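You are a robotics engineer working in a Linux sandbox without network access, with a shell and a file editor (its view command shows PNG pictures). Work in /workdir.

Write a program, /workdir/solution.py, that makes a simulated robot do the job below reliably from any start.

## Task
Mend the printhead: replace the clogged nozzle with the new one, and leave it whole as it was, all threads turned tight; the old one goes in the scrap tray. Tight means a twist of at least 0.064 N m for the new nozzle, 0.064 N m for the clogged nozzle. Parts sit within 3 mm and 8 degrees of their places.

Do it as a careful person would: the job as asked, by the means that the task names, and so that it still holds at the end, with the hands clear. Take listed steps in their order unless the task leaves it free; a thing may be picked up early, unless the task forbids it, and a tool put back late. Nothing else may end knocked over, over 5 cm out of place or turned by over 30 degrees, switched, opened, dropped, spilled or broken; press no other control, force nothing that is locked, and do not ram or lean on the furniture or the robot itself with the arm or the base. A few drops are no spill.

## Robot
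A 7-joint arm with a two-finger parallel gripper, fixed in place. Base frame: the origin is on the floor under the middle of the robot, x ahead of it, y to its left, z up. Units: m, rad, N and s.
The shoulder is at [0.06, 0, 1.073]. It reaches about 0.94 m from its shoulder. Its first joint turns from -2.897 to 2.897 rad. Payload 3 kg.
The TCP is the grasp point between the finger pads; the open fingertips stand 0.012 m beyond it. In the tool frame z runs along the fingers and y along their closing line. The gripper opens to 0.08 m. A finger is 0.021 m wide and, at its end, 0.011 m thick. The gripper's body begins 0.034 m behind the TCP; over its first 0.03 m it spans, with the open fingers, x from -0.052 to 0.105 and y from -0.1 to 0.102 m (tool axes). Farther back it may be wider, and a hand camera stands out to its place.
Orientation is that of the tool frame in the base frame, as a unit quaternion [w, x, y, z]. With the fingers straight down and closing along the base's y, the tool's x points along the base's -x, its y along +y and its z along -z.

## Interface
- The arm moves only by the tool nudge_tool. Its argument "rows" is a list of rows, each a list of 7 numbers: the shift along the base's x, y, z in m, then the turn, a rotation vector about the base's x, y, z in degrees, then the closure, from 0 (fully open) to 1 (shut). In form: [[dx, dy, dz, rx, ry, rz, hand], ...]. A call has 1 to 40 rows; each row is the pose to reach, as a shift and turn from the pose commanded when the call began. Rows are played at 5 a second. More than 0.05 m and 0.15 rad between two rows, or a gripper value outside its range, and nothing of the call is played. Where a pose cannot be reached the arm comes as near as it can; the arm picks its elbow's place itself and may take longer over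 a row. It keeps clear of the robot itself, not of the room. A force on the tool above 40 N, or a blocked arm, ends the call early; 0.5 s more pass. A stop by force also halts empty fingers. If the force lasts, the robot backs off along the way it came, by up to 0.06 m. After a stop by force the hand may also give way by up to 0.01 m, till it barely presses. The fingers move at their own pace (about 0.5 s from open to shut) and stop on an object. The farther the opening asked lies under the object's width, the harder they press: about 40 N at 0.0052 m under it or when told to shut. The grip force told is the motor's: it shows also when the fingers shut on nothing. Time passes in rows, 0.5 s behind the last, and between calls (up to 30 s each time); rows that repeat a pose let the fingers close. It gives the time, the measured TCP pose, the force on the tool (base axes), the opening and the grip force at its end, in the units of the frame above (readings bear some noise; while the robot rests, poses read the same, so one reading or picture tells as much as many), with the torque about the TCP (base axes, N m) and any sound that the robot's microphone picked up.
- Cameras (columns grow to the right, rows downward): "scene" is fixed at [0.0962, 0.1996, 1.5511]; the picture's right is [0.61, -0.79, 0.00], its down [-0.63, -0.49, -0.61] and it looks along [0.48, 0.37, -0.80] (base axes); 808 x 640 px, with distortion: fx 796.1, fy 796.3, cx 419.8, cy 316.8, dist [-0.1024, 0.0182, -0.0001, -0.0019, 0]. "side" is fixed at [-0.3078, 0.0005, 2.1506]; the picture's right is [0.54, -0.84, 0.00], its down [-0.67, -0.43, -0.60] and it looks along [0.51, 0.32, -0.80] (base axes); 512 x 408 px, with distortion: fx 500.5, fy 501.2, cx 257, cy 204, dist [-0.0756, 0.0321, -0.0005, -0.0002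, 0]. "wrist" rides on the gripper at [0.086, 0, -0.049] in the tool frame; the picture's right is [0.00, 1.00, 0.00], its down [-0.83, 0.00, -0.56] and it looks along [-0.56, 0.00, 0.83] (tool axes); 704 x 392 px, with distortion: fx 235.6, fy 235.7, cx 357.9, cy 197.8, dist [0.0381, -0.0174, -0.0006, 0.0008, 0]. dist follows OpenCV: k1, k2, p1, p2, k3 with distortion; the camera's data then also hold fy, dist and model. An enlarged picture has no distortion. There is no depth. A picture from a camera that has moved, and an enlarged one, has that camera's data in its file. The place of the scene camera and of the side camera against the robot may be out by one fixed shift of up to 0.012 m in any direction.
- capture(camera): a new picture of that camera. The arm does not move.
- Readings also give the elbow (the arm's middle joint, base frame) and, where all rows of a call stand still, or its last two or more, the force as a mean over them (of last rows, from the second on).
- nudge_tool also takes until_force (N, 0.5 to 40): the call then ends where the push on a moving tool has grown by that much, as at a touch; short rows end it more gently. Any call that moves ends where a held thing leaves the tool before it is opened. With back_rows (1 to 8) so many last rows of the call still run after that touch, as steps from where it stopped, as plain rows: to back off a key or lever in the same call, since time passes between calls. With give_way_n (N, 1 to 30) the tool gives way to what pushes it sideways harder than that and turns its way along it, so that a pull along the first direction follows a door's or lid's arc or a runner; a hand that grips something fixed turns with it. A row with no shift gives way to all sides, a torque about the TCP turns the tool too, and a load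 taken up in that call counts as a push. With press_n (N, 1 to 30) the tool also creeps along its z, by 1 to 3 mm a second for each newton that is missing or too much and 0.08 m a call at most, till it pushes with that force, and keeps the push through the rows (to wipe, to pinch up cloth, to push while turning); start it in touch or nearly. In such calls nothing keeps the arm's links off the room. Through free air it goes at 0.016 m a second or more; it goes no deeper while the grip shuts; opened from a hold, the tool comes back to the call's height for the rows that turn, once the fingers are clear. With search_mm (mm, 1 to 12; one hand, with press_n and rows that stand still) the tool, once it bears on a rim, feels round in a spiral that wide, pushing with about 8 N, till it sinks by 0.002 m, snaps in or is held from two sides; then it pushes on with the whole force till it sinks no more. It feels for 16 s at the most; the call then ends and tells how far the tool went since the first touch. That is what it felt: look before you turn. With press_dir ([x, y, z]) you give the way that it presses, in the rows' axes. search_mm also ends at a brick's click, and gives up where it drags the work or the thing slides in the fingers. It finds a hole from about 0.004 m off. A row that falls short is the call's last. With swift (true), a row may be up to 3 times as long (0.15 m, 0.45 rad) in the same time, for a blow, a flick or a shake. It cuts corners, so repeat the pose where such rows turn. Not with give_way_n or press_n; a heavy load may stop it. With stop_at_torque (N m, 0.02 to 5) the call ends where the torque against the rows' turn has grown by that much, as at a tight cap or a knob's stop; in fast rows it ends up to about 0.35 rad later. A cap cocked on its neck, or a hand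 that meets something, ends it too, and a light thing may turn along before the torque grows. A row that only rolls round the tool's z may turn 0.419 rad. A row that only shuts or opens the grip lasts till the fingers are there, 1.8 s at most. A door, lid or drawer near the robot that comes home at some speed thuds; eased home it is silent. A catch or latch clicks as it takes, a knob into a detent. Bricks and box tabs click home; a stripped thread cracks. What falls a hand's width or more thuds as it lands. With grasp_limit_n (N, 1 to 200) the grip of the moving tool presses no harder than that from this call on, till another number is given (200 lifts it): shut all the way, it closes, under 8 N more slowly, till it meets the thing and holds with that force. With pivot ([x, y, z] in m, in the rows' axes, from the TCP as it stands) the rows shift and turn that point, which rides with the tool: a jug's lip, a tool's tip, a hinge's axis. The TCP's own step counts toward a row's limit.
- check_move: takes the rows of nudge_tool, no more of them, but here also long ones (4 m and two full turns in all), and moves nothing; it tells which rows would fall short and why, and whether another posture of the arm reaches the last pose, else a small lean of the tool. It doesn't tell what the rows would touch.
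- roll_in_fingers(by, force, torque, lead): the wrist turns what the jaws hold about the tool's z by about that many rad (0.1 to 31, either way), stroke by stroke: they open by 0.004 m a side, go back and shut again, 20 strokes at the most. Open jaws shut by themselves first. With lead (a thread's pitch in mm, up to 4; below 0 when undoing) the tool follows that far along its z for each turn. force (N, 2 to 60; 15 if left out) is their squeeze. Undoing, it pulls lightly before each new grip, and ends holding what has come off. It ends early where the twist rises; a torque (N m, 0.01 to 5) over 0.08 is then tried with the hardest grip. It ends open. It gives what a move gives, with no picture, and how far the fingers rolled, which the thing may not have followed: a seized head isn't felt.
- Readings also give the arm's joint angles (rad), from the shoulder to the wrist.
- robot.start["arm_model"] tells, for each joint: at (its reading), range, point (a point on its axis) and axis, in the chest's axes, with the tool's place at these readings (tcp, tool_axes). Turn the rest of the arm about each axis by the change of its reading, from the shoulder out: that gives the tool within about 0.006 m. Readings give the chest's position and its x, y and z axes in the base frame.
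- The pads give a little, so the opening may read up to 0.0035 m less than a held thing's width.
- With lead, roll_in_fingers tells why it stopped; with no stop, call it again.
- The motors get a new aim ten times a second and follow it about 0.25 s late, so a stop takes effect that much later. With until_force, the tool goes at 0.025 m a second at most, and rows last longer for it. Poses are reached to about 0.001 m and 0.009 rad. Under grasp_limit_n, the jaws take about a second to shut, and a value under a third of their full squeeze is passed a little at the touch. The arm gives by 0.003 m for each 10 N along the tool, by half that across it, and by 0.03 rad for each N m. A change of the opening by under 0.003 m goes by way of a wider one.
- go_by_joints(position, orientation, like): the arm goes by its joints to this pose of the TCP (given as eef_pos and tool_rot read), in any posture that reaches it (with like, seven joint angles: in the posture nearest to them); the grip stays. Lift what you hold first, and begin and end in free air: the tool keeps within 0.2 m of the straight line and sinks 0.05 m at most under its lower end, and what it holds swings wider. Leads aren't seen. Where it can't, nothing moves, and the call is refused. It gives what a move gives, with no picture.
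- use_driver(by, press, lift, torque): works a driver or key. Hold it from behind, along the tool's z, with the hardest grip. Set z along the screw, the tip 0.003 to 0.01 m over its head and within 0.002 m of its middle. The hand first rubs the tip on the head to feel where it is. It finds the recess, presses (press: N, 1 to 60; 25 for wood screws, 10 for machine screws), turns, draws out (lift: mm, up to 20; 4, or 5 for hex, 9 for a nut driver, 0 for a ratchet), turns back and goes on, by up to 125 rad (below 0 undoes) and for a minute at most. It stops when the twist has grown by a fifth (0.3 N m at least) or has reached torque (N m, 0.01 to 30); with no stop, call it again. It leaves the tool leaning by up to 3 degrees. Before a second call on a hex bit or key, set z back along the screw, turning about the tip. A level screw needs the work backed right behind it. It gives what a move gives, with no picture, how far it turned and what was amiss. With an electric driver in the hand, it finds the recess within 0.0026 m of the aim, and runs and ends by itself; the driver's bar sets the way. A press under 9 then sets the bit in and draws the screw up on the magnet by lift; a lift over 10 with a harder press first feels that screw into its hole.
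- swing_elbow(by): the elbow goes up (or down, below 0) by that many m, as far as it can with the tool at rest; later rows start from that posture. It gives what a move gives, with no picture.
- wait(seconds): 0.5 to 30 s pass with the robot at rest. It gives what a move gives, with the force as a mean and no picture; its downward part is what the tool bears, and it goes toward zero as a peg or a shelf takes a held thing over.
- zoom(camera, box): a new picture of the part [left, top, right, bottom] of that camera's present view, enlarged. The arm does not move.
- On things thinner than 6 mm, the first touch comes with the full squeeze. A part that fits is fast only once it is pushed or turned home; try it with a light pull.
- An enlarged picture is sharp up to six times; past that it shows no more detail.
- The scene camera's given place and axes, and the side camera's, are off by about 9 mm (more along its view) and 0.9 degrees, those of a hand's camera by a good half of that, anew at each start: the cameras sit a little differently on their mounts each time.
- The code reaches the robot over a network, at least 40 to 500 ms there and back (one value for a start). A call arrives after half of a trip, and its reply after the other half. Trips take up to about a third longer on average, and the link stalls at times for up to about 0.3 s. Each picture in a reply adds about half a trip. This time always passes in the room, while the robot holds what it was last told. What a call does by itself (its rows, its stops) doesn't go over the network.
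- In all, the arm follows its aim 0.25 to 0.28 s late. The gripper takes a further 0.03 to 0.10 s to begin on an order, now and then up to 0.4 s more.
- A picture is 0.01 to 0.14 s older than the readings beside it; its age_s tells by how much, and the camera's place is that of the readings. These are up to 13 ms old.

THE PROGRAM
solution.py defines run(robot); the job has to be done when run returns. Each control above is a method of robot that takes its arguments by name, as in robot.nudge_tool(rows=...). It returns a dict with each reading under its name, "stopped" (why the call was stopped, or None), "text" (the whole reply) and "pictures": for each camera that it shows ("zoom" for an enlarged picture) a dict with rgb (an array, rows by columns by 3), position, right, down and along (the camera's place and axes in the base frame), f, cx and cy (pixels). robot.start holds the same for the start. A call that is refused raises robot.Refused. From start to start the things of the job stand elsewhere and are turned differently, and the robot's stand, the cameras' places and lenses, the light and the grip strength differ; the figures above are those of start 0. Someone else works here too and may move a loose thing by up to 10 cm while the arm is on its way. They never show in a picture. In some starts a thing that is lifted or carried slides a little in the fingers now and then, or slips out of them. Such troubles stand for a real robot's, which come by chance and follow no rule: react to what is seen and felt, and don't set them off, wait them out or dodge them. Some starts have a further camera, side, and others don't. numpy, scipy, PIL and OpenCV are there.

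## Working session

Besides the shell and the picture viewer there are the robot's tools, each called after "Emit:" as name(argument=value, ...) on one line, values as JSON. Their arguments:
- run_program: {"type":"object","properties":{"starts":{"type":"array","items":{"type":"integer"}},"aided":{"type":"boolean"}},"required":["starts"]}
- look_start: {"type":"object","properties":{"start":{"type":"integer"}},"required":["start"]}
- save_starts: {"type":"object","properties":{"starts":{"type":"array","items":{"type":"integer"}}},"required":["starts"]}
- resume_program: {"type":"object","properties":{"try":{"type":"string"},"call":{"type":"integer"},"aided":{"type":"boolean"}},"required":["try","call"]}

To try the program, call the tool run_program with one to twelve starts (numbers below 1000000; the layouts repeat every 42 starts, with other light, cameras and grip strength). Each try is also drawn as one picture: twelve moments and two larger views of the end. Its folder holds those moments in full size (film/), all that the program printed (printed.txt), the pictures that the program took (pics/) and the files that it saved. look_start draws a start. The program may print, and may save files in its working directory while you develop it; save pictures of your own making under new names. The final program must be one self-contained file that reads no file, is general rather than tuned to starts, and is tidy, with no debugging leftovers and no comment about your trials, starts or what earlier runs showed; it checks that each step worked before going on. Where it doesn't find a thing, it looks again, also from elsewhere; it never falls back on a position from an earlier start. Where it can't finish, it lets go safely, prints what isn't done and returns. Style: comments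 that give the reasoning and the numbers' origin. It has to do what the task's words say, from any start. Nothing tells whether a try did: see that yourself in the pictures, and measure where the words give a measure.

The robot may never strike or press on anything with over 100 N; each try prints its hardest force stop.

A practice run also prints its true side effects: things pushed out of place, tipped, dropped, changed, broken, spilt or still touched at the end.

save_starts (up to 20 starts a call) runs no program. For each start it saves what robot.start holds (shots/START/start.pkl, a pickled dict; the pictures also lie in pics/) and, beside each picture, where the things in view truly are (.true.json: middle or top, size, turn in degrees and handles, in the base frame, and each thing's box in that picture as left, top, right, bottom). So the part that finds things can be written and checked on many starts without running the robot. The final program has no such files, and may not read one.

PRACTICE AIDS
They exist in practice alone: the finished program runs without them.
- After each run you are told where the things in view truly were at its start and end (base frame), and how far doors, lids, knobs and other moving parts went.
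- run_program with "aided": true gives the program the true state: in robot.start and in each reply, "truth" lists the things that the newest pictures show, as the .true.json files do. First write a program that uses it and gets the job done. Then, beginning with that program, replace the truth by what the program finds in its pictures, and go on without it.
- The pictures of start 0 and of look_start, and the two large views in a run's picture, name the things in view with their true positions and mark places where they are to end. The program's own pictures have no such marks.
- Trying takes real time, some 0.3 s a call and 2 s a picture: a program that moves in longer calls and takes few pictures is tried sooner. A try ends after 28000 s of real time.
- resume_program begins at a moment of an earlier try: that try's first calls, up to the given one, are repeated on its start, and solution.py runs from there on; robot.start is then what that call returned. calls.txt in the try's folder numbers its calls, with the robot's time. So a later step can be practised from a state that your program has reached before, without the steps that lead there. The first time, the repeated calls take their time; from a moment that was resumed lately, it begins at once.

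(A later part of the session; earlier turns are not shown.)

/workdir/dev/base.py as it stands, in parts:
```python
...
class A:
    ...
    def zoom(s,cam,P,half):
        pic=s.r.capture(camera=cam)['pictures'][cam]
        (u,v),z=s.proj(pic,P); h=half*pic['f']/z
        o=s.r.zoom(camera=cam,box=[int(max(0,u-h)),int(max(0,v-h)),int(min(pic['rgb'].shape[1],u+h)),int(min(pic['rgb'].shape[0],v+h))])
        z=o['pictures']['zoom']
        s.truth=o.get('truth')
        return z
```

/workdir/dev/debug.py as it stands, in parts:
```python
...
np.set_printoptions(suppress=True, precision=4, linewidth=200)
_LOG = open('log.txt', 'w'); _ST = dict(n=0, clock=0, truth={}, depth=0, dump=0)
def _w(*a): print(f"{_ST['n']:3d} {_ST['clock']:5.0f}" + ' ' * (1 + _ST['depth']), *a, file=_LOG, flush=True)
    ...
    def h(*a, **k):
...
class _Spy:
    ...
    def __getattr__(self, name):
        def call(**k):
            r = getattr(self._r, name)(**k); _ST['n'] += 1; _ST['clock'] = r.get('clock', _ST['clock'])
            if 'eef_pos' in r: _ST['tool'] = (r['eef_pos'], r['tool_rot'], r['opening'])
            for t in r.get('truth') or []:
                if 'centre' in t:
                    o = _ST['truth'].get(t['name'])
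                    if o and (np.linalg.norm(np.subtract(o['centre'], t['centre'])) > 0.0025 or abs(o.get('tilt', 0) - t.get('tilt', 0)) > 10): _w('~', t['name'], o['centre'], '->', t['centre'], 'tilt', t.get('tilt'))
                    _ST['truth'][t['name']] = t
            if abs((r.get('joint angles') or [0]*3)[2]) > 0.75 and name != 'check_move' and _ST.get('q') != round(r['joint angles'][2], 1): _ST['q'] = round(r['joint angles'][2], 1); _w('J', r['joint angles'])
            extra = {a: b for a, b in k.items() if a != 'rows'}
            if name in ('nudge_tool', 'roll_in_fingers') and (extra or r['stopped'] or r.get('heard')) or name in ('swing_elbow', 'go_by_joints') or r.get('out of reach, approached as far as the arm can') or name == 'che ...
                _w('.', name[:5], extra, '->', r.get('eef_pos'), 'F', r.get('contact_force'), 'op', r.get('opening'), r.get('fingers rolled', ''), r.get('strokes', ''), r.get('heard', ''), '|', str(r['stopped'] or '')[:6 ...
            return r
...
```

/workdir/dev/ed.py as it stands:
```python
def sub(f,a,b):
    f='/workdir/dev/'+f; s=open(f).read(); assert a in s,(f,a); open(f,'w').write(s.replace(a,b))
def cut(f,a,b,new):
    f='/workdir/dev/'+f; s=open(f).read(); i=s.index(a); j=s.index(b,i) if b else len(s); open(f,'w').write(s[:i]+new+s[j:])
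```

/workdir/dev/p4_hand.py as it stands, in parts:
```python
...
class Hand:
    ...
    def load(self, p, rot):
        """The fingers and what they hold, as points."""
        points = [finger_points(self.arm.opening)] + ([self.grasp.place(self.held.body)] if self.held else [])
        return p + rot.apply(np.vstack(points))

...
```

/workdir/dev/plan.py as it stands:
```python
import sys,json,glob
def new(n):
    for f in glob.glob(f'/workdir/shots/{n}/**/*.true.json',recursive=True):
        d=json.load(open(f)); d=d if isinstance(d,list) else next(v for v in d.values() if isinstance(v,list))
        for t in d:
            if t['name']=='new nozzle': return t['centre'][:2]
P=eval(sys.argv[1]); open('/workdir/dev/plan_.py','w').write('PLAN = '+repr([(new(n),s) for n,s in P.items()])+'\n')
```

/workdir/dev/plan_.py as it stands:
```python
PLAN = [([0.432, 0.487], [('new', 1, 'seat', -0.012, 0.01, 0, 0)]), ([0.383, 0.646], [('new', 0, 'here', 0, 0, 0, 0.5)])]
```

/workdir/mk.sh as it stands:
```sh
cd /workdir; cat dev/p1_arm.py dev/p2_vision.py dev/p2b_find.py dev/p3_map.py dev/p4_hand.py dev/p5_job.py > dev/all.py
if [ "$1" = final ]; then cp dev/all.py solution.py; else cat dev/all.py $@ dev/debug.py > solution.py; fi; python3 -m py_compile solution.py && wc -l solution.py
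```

View /workdir/runs/031_start5/film.png

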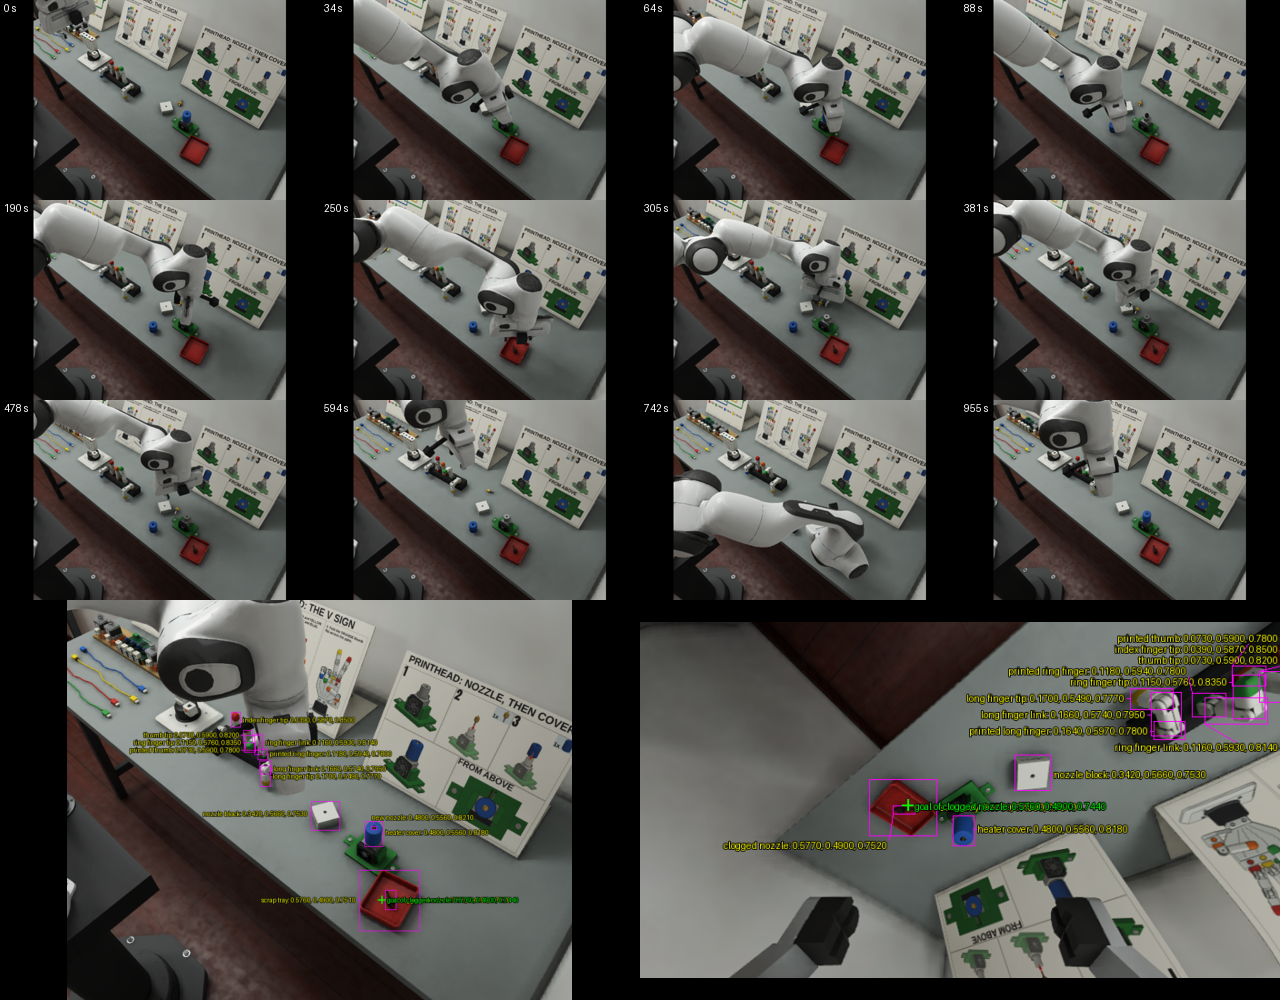

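```bash
cd /workdir; sed -n '226,234p' runs/031_start5/calls.txt | cut -c1-200; cat > solution.py <<'EOF'
import numpy as np
def run(robot):
    r=robot.start
    print(r['eef_pos'], r['tool_rot'], r['joint angles'], r['elbow'])
    for k in range(4):
        r=robot.nudge_tool(rows=[[0,0,-0.006,0,0,0,1],[0,0,-0.012,0,0,0,1]])
        print(r['eef_pos'], r['joint angles'], r['elbow'], r['contact_force'], r['moment'])
        r=robot.zoom(camera='scene',box=[200,50,520,300])
        print([(t['name'],t['centre']) for t in r.get('truth',[]) if 'ring finger' in t['name'] or 'holder' in t['name']])
EOF
```

```text
226 558.2 s zoom
227 563.3 s check_move
228 569.4 s nudge_tool
229 569.7 s zoom
230 573.7 s nudge_tool
231 575.2 s nudge_tool
232 577.5 s nudge_tool
233 578.9 s nudge_tool
234 584.9 s nudge_tool
```

Emit:
resume_program(try="031_start5", call=229, aided=true)

```text
start 5: the program ran to its end; ended at 571 s after 8 calls; force stops 0; side effects: wh finger holder was pushed out of place; wh little was pushed out of place; wh long was pushed out of place; wh nozzle new is still touched; picture: runs/032_start5/film.png
truly, at the start (base frame, m): new nozzle middle [0.383, 0.646, 0.748], turned -163.0 degrees; heater cover middle [0.48, 0.556, 0.818], turned 0.0 degrees; clogged nozzle middle [0.48, 0.556, 0.821], turned 0.0 degrees; scrap tray top [0.576, 0.489, 0.744], turned 99.0 degrees; index finger tip middle [0.041, 0.548, 0.85], turned to 0.0 degrees (shut 0.0, open 95.0); ring finger tip middle [0.114, 0.548, 0.852], turned to 0.0 degrees (shut 0.0, open 95.0); thumb tip middle [0.075, 0.548, 0.82], turned to 0.0 degrees (shut 0.0, open 95.0); index finger link middle [0.033, 0.548, 0.814], turned to 0.0 degrees (shut 0.0, open 95.0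); ring finger link middle [0.118, 0.548, 0.814], turned to 0.0 degrees (shut 0.0, open 95.0); little finger link middle [-0.017, 0.53, 0.795], turned to 85.0 degrees (shut 0.0, open 95.0); little finger tip middle [-0.016, 0.511, 0.782], turned to 85.0 degrees (shut 0.0, open 95.0); long finger link middle [0.167, 0.524, 0.795], turned to 85.0 degrees (shut 0.0, open 95.0); printed thumb middle [0.075, 0.548, 0.78], turned 0.0 degrees; printed index finger middle [0.029, 0.548, 0.78], turned 0.0 degrees; printed ring finger middle [0.121, 0.548, 0.78], turned 0.0 degrees; printed little finger middle [-0.017, 0.547, 0.78], turned 0.0 degrees
truly, at the end (base frame, m): new nozzle middle [0.308, 0.671, 0.758], turned -73.0 degrees; heater cover middle [0.383, 0.459, 0.76], turned 6.0 degrees; clogged nozzle middle [0.581, 0.487, 0.752], turned 54.0 degrees; scrap tray top [0.575, 0.49, 0.744], turned 99.0 degrees; nozzle block middle [0.335, 0.561, 0.753], turned -32.0 degrees; printed long finger middle [0.169, 0.602, 0.78], turned 1.0 degrees; long finger link middle [0.169, 0.579, 0.795], turned to 85.1 degrees (shut 0.0, open 95.0); long finger tip middle [0.171, 0.554, 0.777], turned to 85.0 degrees (shut 0.0, open 95.0); printed ring finger middle [0.123, 0.602, 0.78], turned -1.0 degrees; ring finger link middle [0.12, 0.601, 0.814], turned to 2.1 degrees (shut 0.0, open 95.0); ring finger tip middle [0.117, 0.584, 0.837], turned to 79.8 degrees (shut 0.0, open 95.0); finger holder middle [0.077, 0.61, 0.758], turned 1.0 degrees; index finger tip middle [0.043, 0.601, 0.85], turned to 0.0 degrees (shut 0.0, open 95.0); leaflet middle [0.516, 0.842, 0.873], turned 1.0 degrees; little finger tip middle [-0.013, 0.564, 0.782], turned to 85.0 degrees (shut 0.0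, open 95.0); scrap tray middle [0.575, 0.49, 0.751], turned 99.0 degrees
truly, parts that move: index finger tip turns from 0 (shut) to 95 (open) degrees: 0 at the start, 0 to 0 on the way, 0 at the end; ring finger tip turns from 0 (shut) to 95 (open) degrees: 0 at the start, 0 to 79.8 on the way, 79.8 at the end; thumb tip turns from 0 (shut) to 95 (open) degrees: 0 at the start, 0 to 0 on the way, 0 at the end; index finger link turns from 0 (shut) to 95 (open) degrees: 0 at the start, 0 to 0 on the way, 0 at the end; ring finger link turns from 0 (shut) to 95 (open) degrees: 0 at the start, 0 to 2.1 on the way, 2.1 at the end; little finger link turns from 0 (shut) to 95 (open) degrees: 85 at the start, 85 to 85 on the way, 85 at the end; little finger tip turns from 0 (shut) to 95 (open) degrees: 85 at the start, 85 to 85 on the way, 85 at the end; long finger link turns from 0 (shut) to 95 (open) degrees: 85 at the start, 85 to 85.1 on the way, 85.1 at the end
[0.2905, 0.6659, 0.8126] [-0.044, 0.952, 0.164, 0.254] [1.693, 0.812, -0.464, 1.778, -0.346, 0.36, -1.768] [0.0631, 0.2785, 1.2353]
[0.2903, 0.6675, 0.8038] [1.688, 0.834, -0.461, 1.766, -0.346, 0.344, -1.756] [0.0623, 0.2877, 1.2283] [1.3, 0.6, -0.5] [0.04, 0.0, 0.0]
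[('printed ring finger', [0.121, 0.548, 0.78]), ('ring finger link', [0.119, 0.548, 0.814]), ('ring finger tip', [0.115, 0.548, 0.851]), ('finger holder', [0.075, 0.556, 0.758])]
[0.291, 0.6653, 0.7876] [1.682, 0.867, -0.459, 1.756, -0.349, 0.328, -1.745] [0.062, 0.2911, 1.2219] [0.3, -1.0, 0.5] [0.02, 0.02, 0.04]
[('printed ring finger', [0.123, 0.597, 0.78]), ('ring finger link', [0.12, 0.596, 0.814]), ('ring finger tip', [0.116, 0.581, 0.844]), ('finger holder', [0.077, 0.606, 0.758])]
[0.2906, 0.6658, 0.7761] [1.679, 0.894, -0.454, 1.744, -0.351, 0.318, -1.735] [0.0682, 0.2944, 1.2126] [-0.1, 0.1, 0.4] [0.01, 0.02, -0.04]
[('printed ring finger', [0.123, 0.597, 0.78]), ('ring finger link', [0.12, 0.597, 0.814]), ('ring finger tip', [0.116, 0.582, 0.842]), ('finger holder', [0.077, 0.606, 0.758])]
[0.2908, 0.6653, 0.7641] [1.674, 0.92, -0.452, 1.731, -0.353, 0.304, -1.724] [0.0652, 0.2989, 1.206] [0.5, 0.2, -0.3] [-0.01, 0.06, -0.01]
[('printed ring finger', [0.123, 0.602, 0.78]), ('ring finger link', [0.12, 0.601, 0.814]), ('ring finger tip', [0.117, 0.584, 0.837]), ('finger holder', [0.077, 0.61, 0.758])]
```

```bash
cd /workdir; ls runs/032_start5/pics | head -20; python3 - <<'EOF'
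import pickle,glob,cv2,numpy as np
d=pickle.load(open('/workdir/shots/5/start.pkl','rb')); import json; print(json.dumps(d['arm_model']))
fs=sorted(glob.glob('/workdir/runs/032_start5/pics/*zoom*.png'))
ims=[cv2.resize(cv2.imread(f),(600,470)) for f in fs[-4:]]
cv2.imwrite('/workdir/c.png',np.vstack([np.hstack(ims[:2]),np.hstack(ims[2:4])]))
EOF
```

```text
264_zoom.json
264_zoom.png
266_zoom.json
266_zoom.png
268_zoom.json
268_zoom.png
270_zoom.json
270_zoom.png
272_zoom.json
272_zoom.png
{"at": [1.11631, -0.46321, 0.4119, 2.39634, 0.1946, 1.18106, 1.41424], "range": [[-2.86234, 2.86234], [-1.72788, 1.72788], [-2.86234, 2.86234], [0.10472, 3.03687], [-2.86234, 2.86234], [-0.57596, 3.12414], [-3.64774, 2.07694]], "point": [[0.06, 0.0, 0.0], [0.06, 0.0, 0.0], [-0.002, -0.1268, 0.2827], [-0.002, -0.0516, 0.3165], [0.0425, 0.3322, 0.2455], [0.0425, 0.3322, 0.2455], [0.0562, 0.4191, 0.1385]], "axis": [[0.0, 0.0, 1.0], [-0.8985, 0.439, 0.0], [-0.1961, -0.4014, 0.8947], [-0.9806, 0.0804, -0.1789], [0.1443, 0.9137, -0.3799], [-0.9878, 0.1559, 0.0], [0.0, 0.0001, -1.0]], "slides": [false, false, false, false, false, false, false], "tcp": [0.0562, 0.4191, 0.0385], "tool_axes": [[-1.0, 0.0, 0.0], [0.0, 1.0, 0.0001], [0.0, 0.0001, -1.0]]}
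```

View /workdir/c.png

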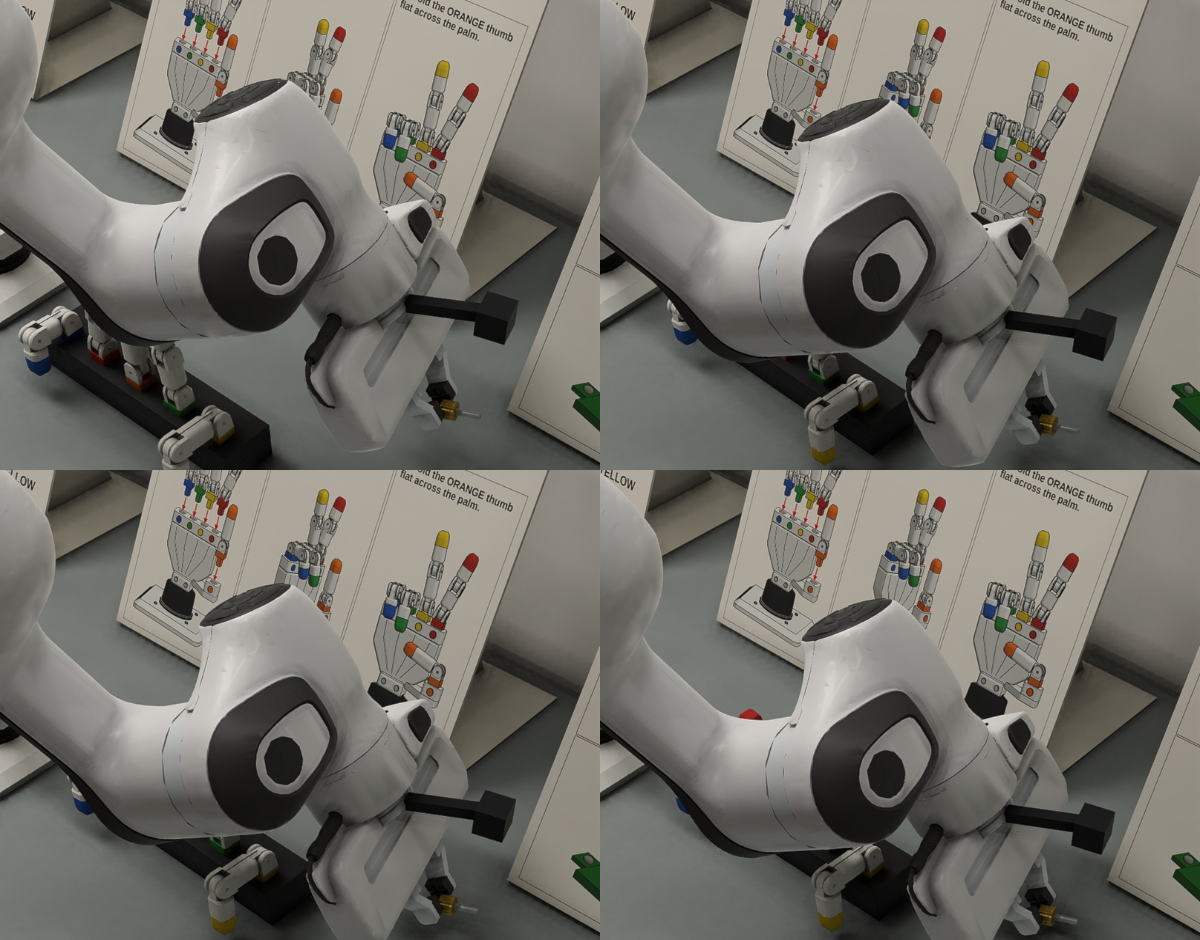

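```bash
cd /workdir; python3 - <<'EOF'
import json,glob,numpy as np
for n in range(30):
    T={}
    for f in glob.glob(f'/workdir/shots/{n}/**/*.true.json',recursive=True):
        d=json.load(open(f)); d=d if isinstance(d,list) else next(v for v in d.values() if isinstance(v,list))
        for t in d:
            if 'centre' in t: T[t['name']]=t
    nz=T.get('new nozzle'); c=T.get('heater cover'); h=T.get('printed ring finger') or T.get('ring finger link')
    print(n, nz and (nz['centre'],nz.get('tilt'),nz.get('yaw')), c and c['centre'][:2], h and h['centre'][:2])
EOF
grep -h ' J \[' runs/02[2-4]*/log.txt | wc -l; grep -h '< choose' runs/0{17,18,19,20,21,22,23,24}*/log.txt | grep -v 'z\[ *-\?0\.0\?[0-9]\? *-\?0\.0\?[0-9]\? *-1\. *\]' | sed 's/  */ /g' | head -40
```

```text
0 ([0.529, 0.484, 0.76], 0, -152.0) [0.48, 0.556] None
1 ([0.34, 0.451, 0.76], 0, -110.0) [0.53, 0.456] None
2 ([0.402, 0.504, 0.76], 0, -37.0) [0.63, 0.556] [0.271, 0.548]
3 ([0.503, 0.566, 0.76], 0, -35.0) [0.58, 0.606] None
4 ([0.526, 0.475, 0.76], 0, -116.0) [0.58, 0.556] [0.221, 0.548]
5 ([0.383, 0.646, 0.748], 90, -163.0) [0.48, 0.556] [0.121, 0.548]
6 ([0.47, 0.66, 0.76], 0, -134.0) [0.48, 0.556] [0.121, 0.548]
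7 ([0.432, 0.487, 0.76], 0, 177.0) [0.53, 0.456] None
8 ([0.317, 0.508, 0.76], 0, 74.0) [0.43, 0.506] [0.068, 0.498]
9 ([0.534, 0.415, 0.76], 0, 15.0) [0.53, 0.506] [0.171, 0.498]
10 ([0.585, 0.163, 0.76], 0, -70.0) [0.803, 0.054] None
11 ([0.369, 0.504, 0.76], 0, 64.0) [0.58, 0.506] [0.221, 0.498]
12 ([0.322, 0.418, 0.76], 0, -76.0) [0.43, 0.556] None
13 ([0.548, 0.614, 0.76], 0, -167.0) [0.43, 0.606] [0.068, 0.598]
14 ([0.376, 0.612, 0.76], 0, 34.0) [0.28, 0.506] [-0.079, 0.498]
15 ([0.88, 0.037, 0.76], 0, 147.0) [0.803, 0.124] None
16 ([0.518, 0.521, 0.768], 0, 128.0) [0.48, 0.506] [0.121, 0.498]
17 ([0.365, 0.642, 0.76], 0, 132.0) [0.48, 0.606] None
18 ([0.53, 0.024, 0.76], 0, 11.0) [0.733, -0.017] [0.473, 0.231]
19 ([0.348, 0.5, 0.76], 0, 66.0) [0.58, 0.456] [0.219, 0.448]
20 ([0.357, 0.579, 0.76], 0, -25.0) [0.53, 0.556] [0.171, 0.548]
21 ([0.254, 0.524, 0.76], 0, 114.0) [0.43, 0.556] [0.071, 0.548]
22 ([0.646, 0.44, 0.76], 0, 149.0) [0.58, 0.506] None
23 ([0.17, 0.429, 0.76], 0, 51.0) [0.28, 0.506] [-0.079, 0.498]
24 ([0.4, 0.512, 0.76], 0, -166.0) [0.53, 0.506] [0.171, 0.498]
25 ([0.58, 0.678, 0.76], 0, 95.0) [0.43, 0.606] None
26 ([0.617, 0.421, 0.76], 0, -66.0) [0.58, 0.506] [0.221, 0.498]
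27 ([0.425, 0.507, 0.76], 0, -169.0) [0.48, 0.606] None
28 ([0.452, 0.387, 0.76], 0, 53.0) [0.63, 0.456] [0.271, 0.448]
29 ([0.638, 0.487, 0.76], 0, -19.0) [0.63, 0.556] None
0
 55 187 < choose ([372.7 532.6 776.2], z[ 0.34 0.03 -0.94]x[-0.94 -0.08 -0.34])
 57 173 < choose ([360.8 542.7 773. ], z[-0. -0.5 -0.87]x[-0. -0.87 0.5 ])
 55 171 < choose ([361.6 542. 775.1], z[ 0.13 -0.48 -0.87]x[ 0.23 -0.84 0.5 ])
 57 180 < choose ([892.1 153.4 776.9], z[ 0.34 0.07 -0.94]x[-0.92 -0.18 -0.34])
 57 175 < choose ([534.2 655.9 775.1], z[-0.04 0.34 -0.94]x[ 0.11 -0.93 -0.34])
 54 197 < choose ([470.2 685.2 775.3], z[ 0.27 0.42 -0.87]x[-0.47 -0.73 -0.5 ])
 54 187 < choose ([566.5 494.3 774.9], z[-0.34 0.04 -0.94]x[ 0.93 -0.1 -0.34])
 61 205 < choose ([566. 494.5 774.9], z[-0.34 0.03 -0.94]x[ 0.94 -0.09 -0.34])
 68 222 < choose ([566.7 494.4 774.9], z[-0.34 0.04 -0.94]x[ 0.93 -0.1 -0.34])
 75 239 < choose ([566. 496.7 774.9], z[-0.32 0.12 -0.94]x[ 0.88 -0.33 -0.34])
115 330 < choose ([383.6 643.3 756.2], z[ 0.1 -0.33 -0.94]x[ 0.28 -0.9 0.34])
130 357 < choose ([294.8 660.4 756. ], z[-0.06 -0.34 -0.94]x[-0.16 -0.93 0.34])
152 410 < choose ([294.6 655.5 756.1], z[ 0.04 0.26 -0.97]x[-0.16 -0.95 -0.26])
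167 435 < choose ([486.4 552.3 838.8], z[-0.84 0.48 -0.26]x[-0.23 0.14 0.96])
 55 183 < choose ([328.7 696.8 774.8], z[-0.02 0.34 -0.94]x[ 0.06 -0.94 -0.34])
 55 173 < choose ([388.2 593.8 774.8], z[-0.02 -0.17 -0.98]x[-0.1 -0.98 0.17])
 95 253 < choose ([521.1 521.3 781.8], z[-0.33 -0.09 -0.94]x[ 0.91 0.24 -0.34])
110 274 < choose ([478.1 503.5 843.7], z[ 0.24 0.25 -0.94]x[-0.66 -0.66 -0.34])
 57 182 < choose ([446.8 570.4 774.6], z[-0.39 0.32 -0.87]x[-0.67 0.55 0.5 ])
 57 172 < choose ([353.5 690.5 775.1], z[ 0.39 -0.32 -0.87]x[ 0.67 -0.55 0.5 ])
 97 251 < choose ([576.3 676.5 773.7], z[ 0.48 0.13 -0.87]x[0.84 0.22 0.5 ])
109 275 < choose ([429.2 609.9 843.4], z[ 0.13 -0.48 -0.87]x[ 0.22 -0.84 0.5 ])
 55 171 < choose ([139.5 587.1 786.8], z[ 0.02 -0.5 -0.87]x[ 0.04 -0.87 0.5 ])
 56 194 < choose ([771.7 249.5 775.6], z[ 0.34 -0.04 -0.94]x[-0.93 0.12 -0.34])
 96 282 < choose ([879.2 38.4 771.5], z[ 0.17 -0.3 -0.94]x[ 0.47 -0.81 0.34])
111 311 < choose ([803.2 127.1 831.4], z[-0. -0.5 -0.87]x[ 0. -0.87 0.5 ])
 86 252 < choose ([534.7 585. 774.5], z[ 0.48 -0.13 -0.87]x[ 0.84 -0.22 0.5 ])
 58 195 < choose ([350. 649. 775.2], z[ 0.22 -0.45 -0.87]x[ 0.38 -0.78 0.5 ])
 72 203 < choose ([358.9 495.2 775. ], z[-0.34 -0.37 -0.87]x[-0.59 -0.63 0.5 ])
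196 522 < choose ([712.2 500.3 760.1], z[ 0.17 0. -0.98]x[0.98 0. 0.17])
211 548 < choose ([579.5 555.6 820.5], z[ 0.12 0.13 -0.98]x[0.67 0.72 0.18])
 57 169 < choose ([520.1 381.7 776.4], z[ 0.14 0.31 -0.94]x[-0.37 -0.86 -0.34])
 57 165 < choose ([435.7 603. 775.1], z[ 0.23 -0.44 -0.87]x[ 0.4 -0.77 0.5 ])
 57 177 < choose ([358.6 603.8 774.4], z[ 0.06 -0.5 -0.87]x[ 0.1 -0.86 0.5 ])
 58 171 < choose ([290.7 674.9 775. ], z[ 0.28 0.42 -0.87]x[0.48 0.72 0.5 ])
 55 182 < choose ([347.2 721.5 774.8], z[ 0.32 0.38 -0.87]x[0.55 0.67 0.5 ])
 71 200 < choose ([822.7 2.5 787.7], z[-0.11 -0.32 -0.94]x[-0.31 -0.89 0.34])
 58 169 < choose ([537.2 458.1 775. ], z[-0.33 0.37 -0.87]x[-0.58 0.64 0.5 ])
 56 204 < choose ([299.3 633.3 774.6], z[ 0.11 0.49 -0.87]x[0.19 0.85 0.5 ])
 72 191 < choose ([427.3 539.8 774.8], z[ 0.49 -0.12 -0.87]x[ 0.84 -0.21 0.5 ])grep: runs/020*/log.txt: No such file or directory
```

```bash
cd /workdir; python3 - <<'EOF'
exec(open('/workdir/dev/ed.py').read())
sub('debug.py',"""            if 'eef_pos' in r: _ST['tool'] = (r['eef_pos'], r['tool_rot'], r['opening'])
""","""            if 'eef_pos' in r: _ST['tool'] = (r['eef_pos'], r['tool_rot'], r['opening'])
            if 'joint angles' in r and name not in ('check_move', 'zoom', 'capture'): print(_ST['n'], ['nudge_tool', 'roll_in_fingers', 'swing_elbow', 'go_by_joints'].index(name), *r['eef_pos'], *r['tool_rot'], *r['joint angles'], file=_JL, flush=True)
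""")
sub('debug.py',"_LOG = open('log.txt', 'w');","_JL = open('joints.txt', 'w'); _LOG = open('log.txt', 'w');")
EOF
python3 dev/plan.py "{5:[], 14:[('new',0,'here',0,0,0,0.5)], 23:[('new',0,'here',0,0,0,0.5)]}"; sh mk.sh dev/plan_.py dev/harness.py
```

```text
1624 solution.py
```

Emit:
run_program(starts=[5,14,23], aided=true)

```text
start 5: the program ran to its end; ended at 774 s after 293 calls; force stops 0; side effects: none; picture: runs/033_start5/film.png
truly, at the start (base frame, m): new nozzle middle [0.383, 0.646, 0.748], turned -163.0 degrees; heater cover middle [0.48, 0.556, 0.818], turned 0.0 degrees; clogged nozzle middle [0.48, 0.556, 0.821], turned 0.0 degrees; scrap tray top [0.576, 0.489, 0.744], turned 99.0 degrees; index finger tip middle [0.041, 0.548, 0.85], turned to 0.0 degrees (shut 0.0, open 95.0); ring finger tip middle [0.114, 0.548, 0.852], turned to 0.0 degrees (shut 0.0, open 95.0); thumb tip middle [0.075, 0.548, 0.82], turned to 0.0 degrees (shut 0.0, open 95.0); index finger link middle [0.033, 0.548, 0.814], turned to 0.0 degrees (shut 0.0, open 95.0); ring finger link middle [0.118, 0.548, 0.814], turned to 0.0 degrees (shut 0.0, open 95.0); little finger link middle [-0.017, 0.53, 0.795], turned to 85.0 degrees (shut 0.0, open 95.0); little finger tip middle [-0.016, 0.511, 0.782], turned to 85.0 degrees (shut 0.0, open 95.0); long finger link middle [0.167, 0.524, 0.795], turned to 85.0 degrees (shut 0.0, open 95.0); printed thumb middle [0.075, 0.548, 0.78], turned 0.0 degrees; printed index finger middle [0.029, 0.548, 0.78], turned 0.0 degrees; printed ring finger middle [0.121, 0.548, 0.78], turned 0.0 degrees; printed little finger middle [-0.017, 0.547, 0.78], turned 0.0 degrees
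truly, at the end (base frame, m): new nozzle middle [0.48, 0.556, 0.821], turned 106.0 degrees; heater cover middle [0.48, 0.556, 0.818], turned 0.0 degrees; clogged nozzle middle [0.576, 0.486, 0.752], turned 175.0 degrees; scrap tray top [0.576, 0.49, 0.744], turned 99.0 degrees; nozzle block middle [0.356, 0.576, 0.753], turned -37.0 degrees; long finger link middle [0.167, 0.524, 0.795], turned to 85.0 degrees (shut 0.0, open 95.0); long finger tip middle [0.169, 0.499, 0.777], turned to 85.0 degrees (shut 0.0, open 95.0); ring finger tip middle [0.114, 0.548, 0.852], turned to 0.0 degrees (shut 0.0, open 95.0); printed long finger middle [0.167, 0.547, 0.78], turned 0.0 degrees; scrap tray middle [0.576, 0.49, 0.751], turned 99.0 degrees; ring finger link middle [0.118, 0.548, 0.814], turned to 0.0 degrees (shut 0.0, open 95.0); printed ring finger middle [0.121, 0.548, 0.78], turned 0.0 degrees; thumb tip middle [0.075, 0.548, 0.82], turned to 0.0 degrees (shut 0.0, open 95.0); index finger tip middle [0.041, 0.548, 0.85], turned to 0.0 degrees (shut 0.0, open 95.0); printed thumb middle [0.075, 0.548, 0.78], turned 0.0 degrees; index finger link middle [0.033, 0.548, 0.814], turned to 0.0 degrees (shut 0.0, open 95.0)
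truly, parts that move: index finger tip turns from 0 (shut) to 95 (open) degrees: 0 at the start, 0 to 0 on the way, 0 at the end; ring finger tip turns from 0 (shut) to 95 (open) degrees: 0 at the start, 0 to 0 on the way, 0 at the end; thumb tip turns from 0 (shut) to 95 (open) degrees: 0 at the start, 0 to 0 on the way, 0 at the end; index finger link turns from 0 (shut) to 95 (open) degrees: 0 at the start, 0 to 0 on the way, 0 at the end; ring finger link turns from 0 (shut) to 95 (open) degrees: 0 at the start, 0 to 0 on the way, 0 at the end; little finger link turns from 0 (shut) to 95 (open) degrees: 85 at the start, 85 to 85 on the way, 85 at the end; little finger tip turns from 0 (shut) to 95 (open) degrees: 85 at the start, 85 to 85 on the way, 85 at the end; long finger link turns from 0 (shut) to 95 (open) degrees: 85 at the start, 85 to 85 on the way, 85 at the end
[]
Trying again: the new nozzle is not in the fingers.
The printhead is mended.

start 14: the program ran to its end; ended at 1415 s after 650 calls; force stops 0; side effects: none; picture: runs/033_start14/film.png
truly, at the start (base frame, m): new nozzle middle [0.376, 0.612, 0.76], turned 34.0 degrees; heater cover middle [0.28, 0.506, 0.818], turned 0.0 degrees; scrap tray top [0.139, 0.597, 0.744], turned -13.0 degrees; ring finger tip middle [-0.086, 0.498, 0.852], turned to 0.0 degrees (shut 0.0, open 95.0); index finger tip middle [-0.159, 0.498, 0.85], turned to 0.0 degrees (shut 0.0, open 95.0); thumb tip middle [-0.125, 0.498, 0.82], turned to 0.0 degrees (shut 0.0, open 95.0); ring finger link middle [-0.082, 0.498, 0.814], turned to 0.0 degrees (shut 0.0, open 95.0); index finger link middle [-0.167, 0.498, 0.814], turned to 0.0 degrees (shut 0.0, open 95.0); long finger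 link middle [-0.033, 0.474, 0.795], turned to 85.0 degrees (shut 0.0, open 95.0); printed ring finger middle [-0.079, 0.498, 0.78], turned 0.0 degrees; printed thumb middle [-0.125, 0.498, 0.78], turned 0.0 degrees; long finger tip middle [-0.031, 0.449, 0.777], turned to 85.0 degrees (shut 0.0, open 95.0); printed long finger middle [-0.033, 0.497, 0.78], turned 0.0 degrees; printed index finger middle [-0.171, 0.498, 0.78], turned 0.0 degrees; little finger link middle [-0.217, 0.48, 0.795], turned to 85.0 degrees (shut 0.0, open 95.0); little finger tip middle [-0.216, 0.461, 0.782], turned to 85.0 degrees (shut 0.0, open 95.0)
truly, at the end (base frame, m): new nozzle middle [0.28, 0.506, 0.821], turned -27.0 degrees; heater cover middle [0.28, 0.506, 0.818], turned 0.0 degrees; clogged nozzle middle [0.134, 0.595, 0.752], turned -26.0 degrees; scrap tray top [0.139, 0.598, 0.744], turned -13.0 degrees; long finger link middle [-0.033, 0.474, 0.795], turned to 85.0 degrees (shut 0.0, open 95.0); long finger tip middle [-0.031, 0.449, 0.777], turned to 85.0 degrees (shut 0.0, open 95.0); nozzle block middle [0.254, 0.593, 0.753], turned 2.0 degrees; ring finger tip middle [-0.086, 0.498, 0.852], turned to 0.0 degrees (shut 0.0, open 95.0); printed long finger middle [-0.033, 0.497, 0.78], turned 0.0 degrees; scrap tray middle [0.139, 0.598, 0.751], turned -13.0 degrees; ring finger link middle [-0.082, 0.498, 0.814], turned to 0.0 degrees (shut 0.0, open 95.0); printed ring finger middle [-0.079, 0.498, 0.78], turned 0.0 degrees; thumb tip middle [-0.125, 0.498, 0.82], turned to 0.0 degrees (shut 0.0, open 95.0); index finger tip middle [-0.159, 0.498, 0.85], turned to 0.0 degrees (shut 0.0, open 95.0)
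truly, parts that move: ring finger tip turns from 0 (shut) to 95 (open) degrees: 0 at the start, 0 to 0 on the way, 0 at the end; index finger tip turns from 0 (shut) to 95 (open) degrees: 0 at the start, 0 to 0 on the way, 0 at the end; thumb tip turns from 0 (shut) to 95 (open) degrees: 0 at the start, 0 to 0 on the way, 0 at the end; ring finger link turns from 0 (shut) to 95 (open) degrees: 0 at the start, 0 to 0 on the way, 0 at the end; index finger link turns from 0 (shut) to 95 (open) degrees: 0 at the start, 0 to 0 on the way, 0 at the end; long finger link turns from 0 (shut) to 95 (open) degrees: 85 at the start, 85 to 85 on the way, 85 at the end; long finger tip turns from 0 (shut) to 95 (open) degrees: 85 at the start, 85 to 85 on the way, 85 at the end; little finger link turns from 0 (shut) to 95 (open) degrees: 85 at the start, 85 to 85 on the way, 85 at the end
[('new', 0, 'here', 0, 0, 0, 0.5)]
Trying again: the new nozzle is not in the fingers.
Trying again: the hand has no room there.
Trying again: the hand has no room there.
Trying again: the hand has no room there.
Trying again: the hand has no room there.
Trying again: the hand has no room there.
Trying again: the hand has no room there.
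Trying again: the hand met something on its way down.
Trying again: the hand has no room there.
Trying again: the hand has no room there.
Trying again: the hand has no room there.
Trying again: the hand has no room there.
Trying again: the hand has no room there.
Trying again: the hand has no room there.
The printhead is mended.

start 23: the program ran to its end; ended at 894 s after 397 calls; force stops 0; side effects: none; picture: runs/033_start23/film.png
truly, at the start (base frame, m): new nozzle middle [0.17, 0.429, 0.76], turned 51.0 degrees; heater cover middle [0.28, 0.506, 0.818], turned 0.0 degrees; clogged nozzle middle [0.28, 0.506, 0.821], turned 0.0 degrees; scrap tray top [0.318, 0.614, 0.744], turned -85.0 degrees; ring finger tip middle [-0.086, 0.498, 0.852], turned to 0.0 degrees (shut 0.0, open 95.0); long finger link middle [-0.033, 0.474, 0.795], turned to 85.0 degrees (shut 0.0, open 95.0); ring finger link middle [-0.082, 0.498, 0.814], turned to 0.0 degrees (shut 0.0, open 95.0); index finger tip middle [-0.159, 0.498, 0.85], turned to 0.0 degrees (shut 0.0, open 95.0); long finger tip middle [-0.031, 0.449, 0.777], turned to 85.0 degrees (shut 0.0, open 95.0); thumb tip middle [-0.125, 0.498, 0.82], turned to 0.0 degrees (shut 0.0, open 95.0); printed long finger middle [-0.033, 0.497, 0.78], turned 0.0 degrees; printed ring finger middle [-0.079, 0.498, 0.78], turned 0.0 degrees; index finger link middle [-0.167, 0.498, 0.814], turned to 0.0 degrees (shut 0.0, open 95.0); printed thumb middle [-0.125, 0.498, 0.78], turned 0.0 degrees; printed index finger middle [-0.171, 0.498, 0.78], turned 0.0 degrees; finger holder middle [-0.125, 0.506, 0.758], turned 0.0 degrees
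truly, at the end (base frame, m): new nozzle middle [0.28, 0.506, 0.821], turned 44.0 degrees; heater cover middle [0.28, 0.506, 0.818], turned 0.0 degrees; clogged nozzle middle [0.316, 0.631, 0.752], turned -161.0 degrees; scrap tray top [0.319, 0.614, 0.744], turned -85.0 degrees; nozzle block middle [0.152, 0.502, 0.753], turned 23.0 degrees; long finger link middle [-0.033, 0.474, 0.795], turned to 85.0 degrees (shut 0.0, open 95.0); long finger tip middle [-0.031, 0.449, 0.777], turned to 85.0 degrees (shut 0.0, open 95.0); ring finger tip middle [-0.086, 0.498, 0.852], turned to 0.0 degrees (shut 0.0, open 95.0); printed long finger middle [-0.033, 0.497, 0.78], turned 0.0 degrees; ring finger link middle [-0.082, 0.498, 0.814], turned to 0.0 degrees (shut 0.0, open 95.0); scrap tray middle [0.319, 0.614, 0.751], turned -85.0 degrees; printed ring finger middle [-0.079, 0.498, 0.78], turned 0.0 degrees; thumb tip middle [-0.125, 0.498, 0.82], turned to 0.0 degrees (shut 0.0, open 95.0); index finger tip middle [-0.159, 0.498, 0.85], turned to 0.0 degrees (shut 0.0, open 95.0)
truly, parts that move: ring finger tip turns from 0 (shut) to 95 (open) degrees: 0 at the start, 0 to 0 on the way, 0 at the end; long finger link turns from 0 (shut) to 95 (open) degrees: 85 at the start, 85 to 85 on the way, 85 at the end; ring finger link turns from 0 (shut) to 95 (open) degrees: 0 at the start, 0 to 0 on the way, 0 at the end; index finger tip turns from 0 (shut) to 95 (open) degrees: 0 at the start, 0 to 0 on the way, 0 at the end; long finger tip turns from 0 (shut) to 95 (open) degrees: 85 at the start, 85 to 85 on the way, 85 at the end; thumb tip turns from 0 (shut) to 95 (open) degrees: 0 at the start, 0 to 0 on the way, 0 at the end; index finger link turns from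 0 (shut) to 95 (open) degrees: 0 at the start, 0 to 0 on the way, 0 at the end
[('new', 0, 'here', 0, 0, 0, 0.5)]
Trying again: the new nozzle is not in the fingers.
Trying again: the new nozzle is no longer where it was seen.
The printhead is mended.
```

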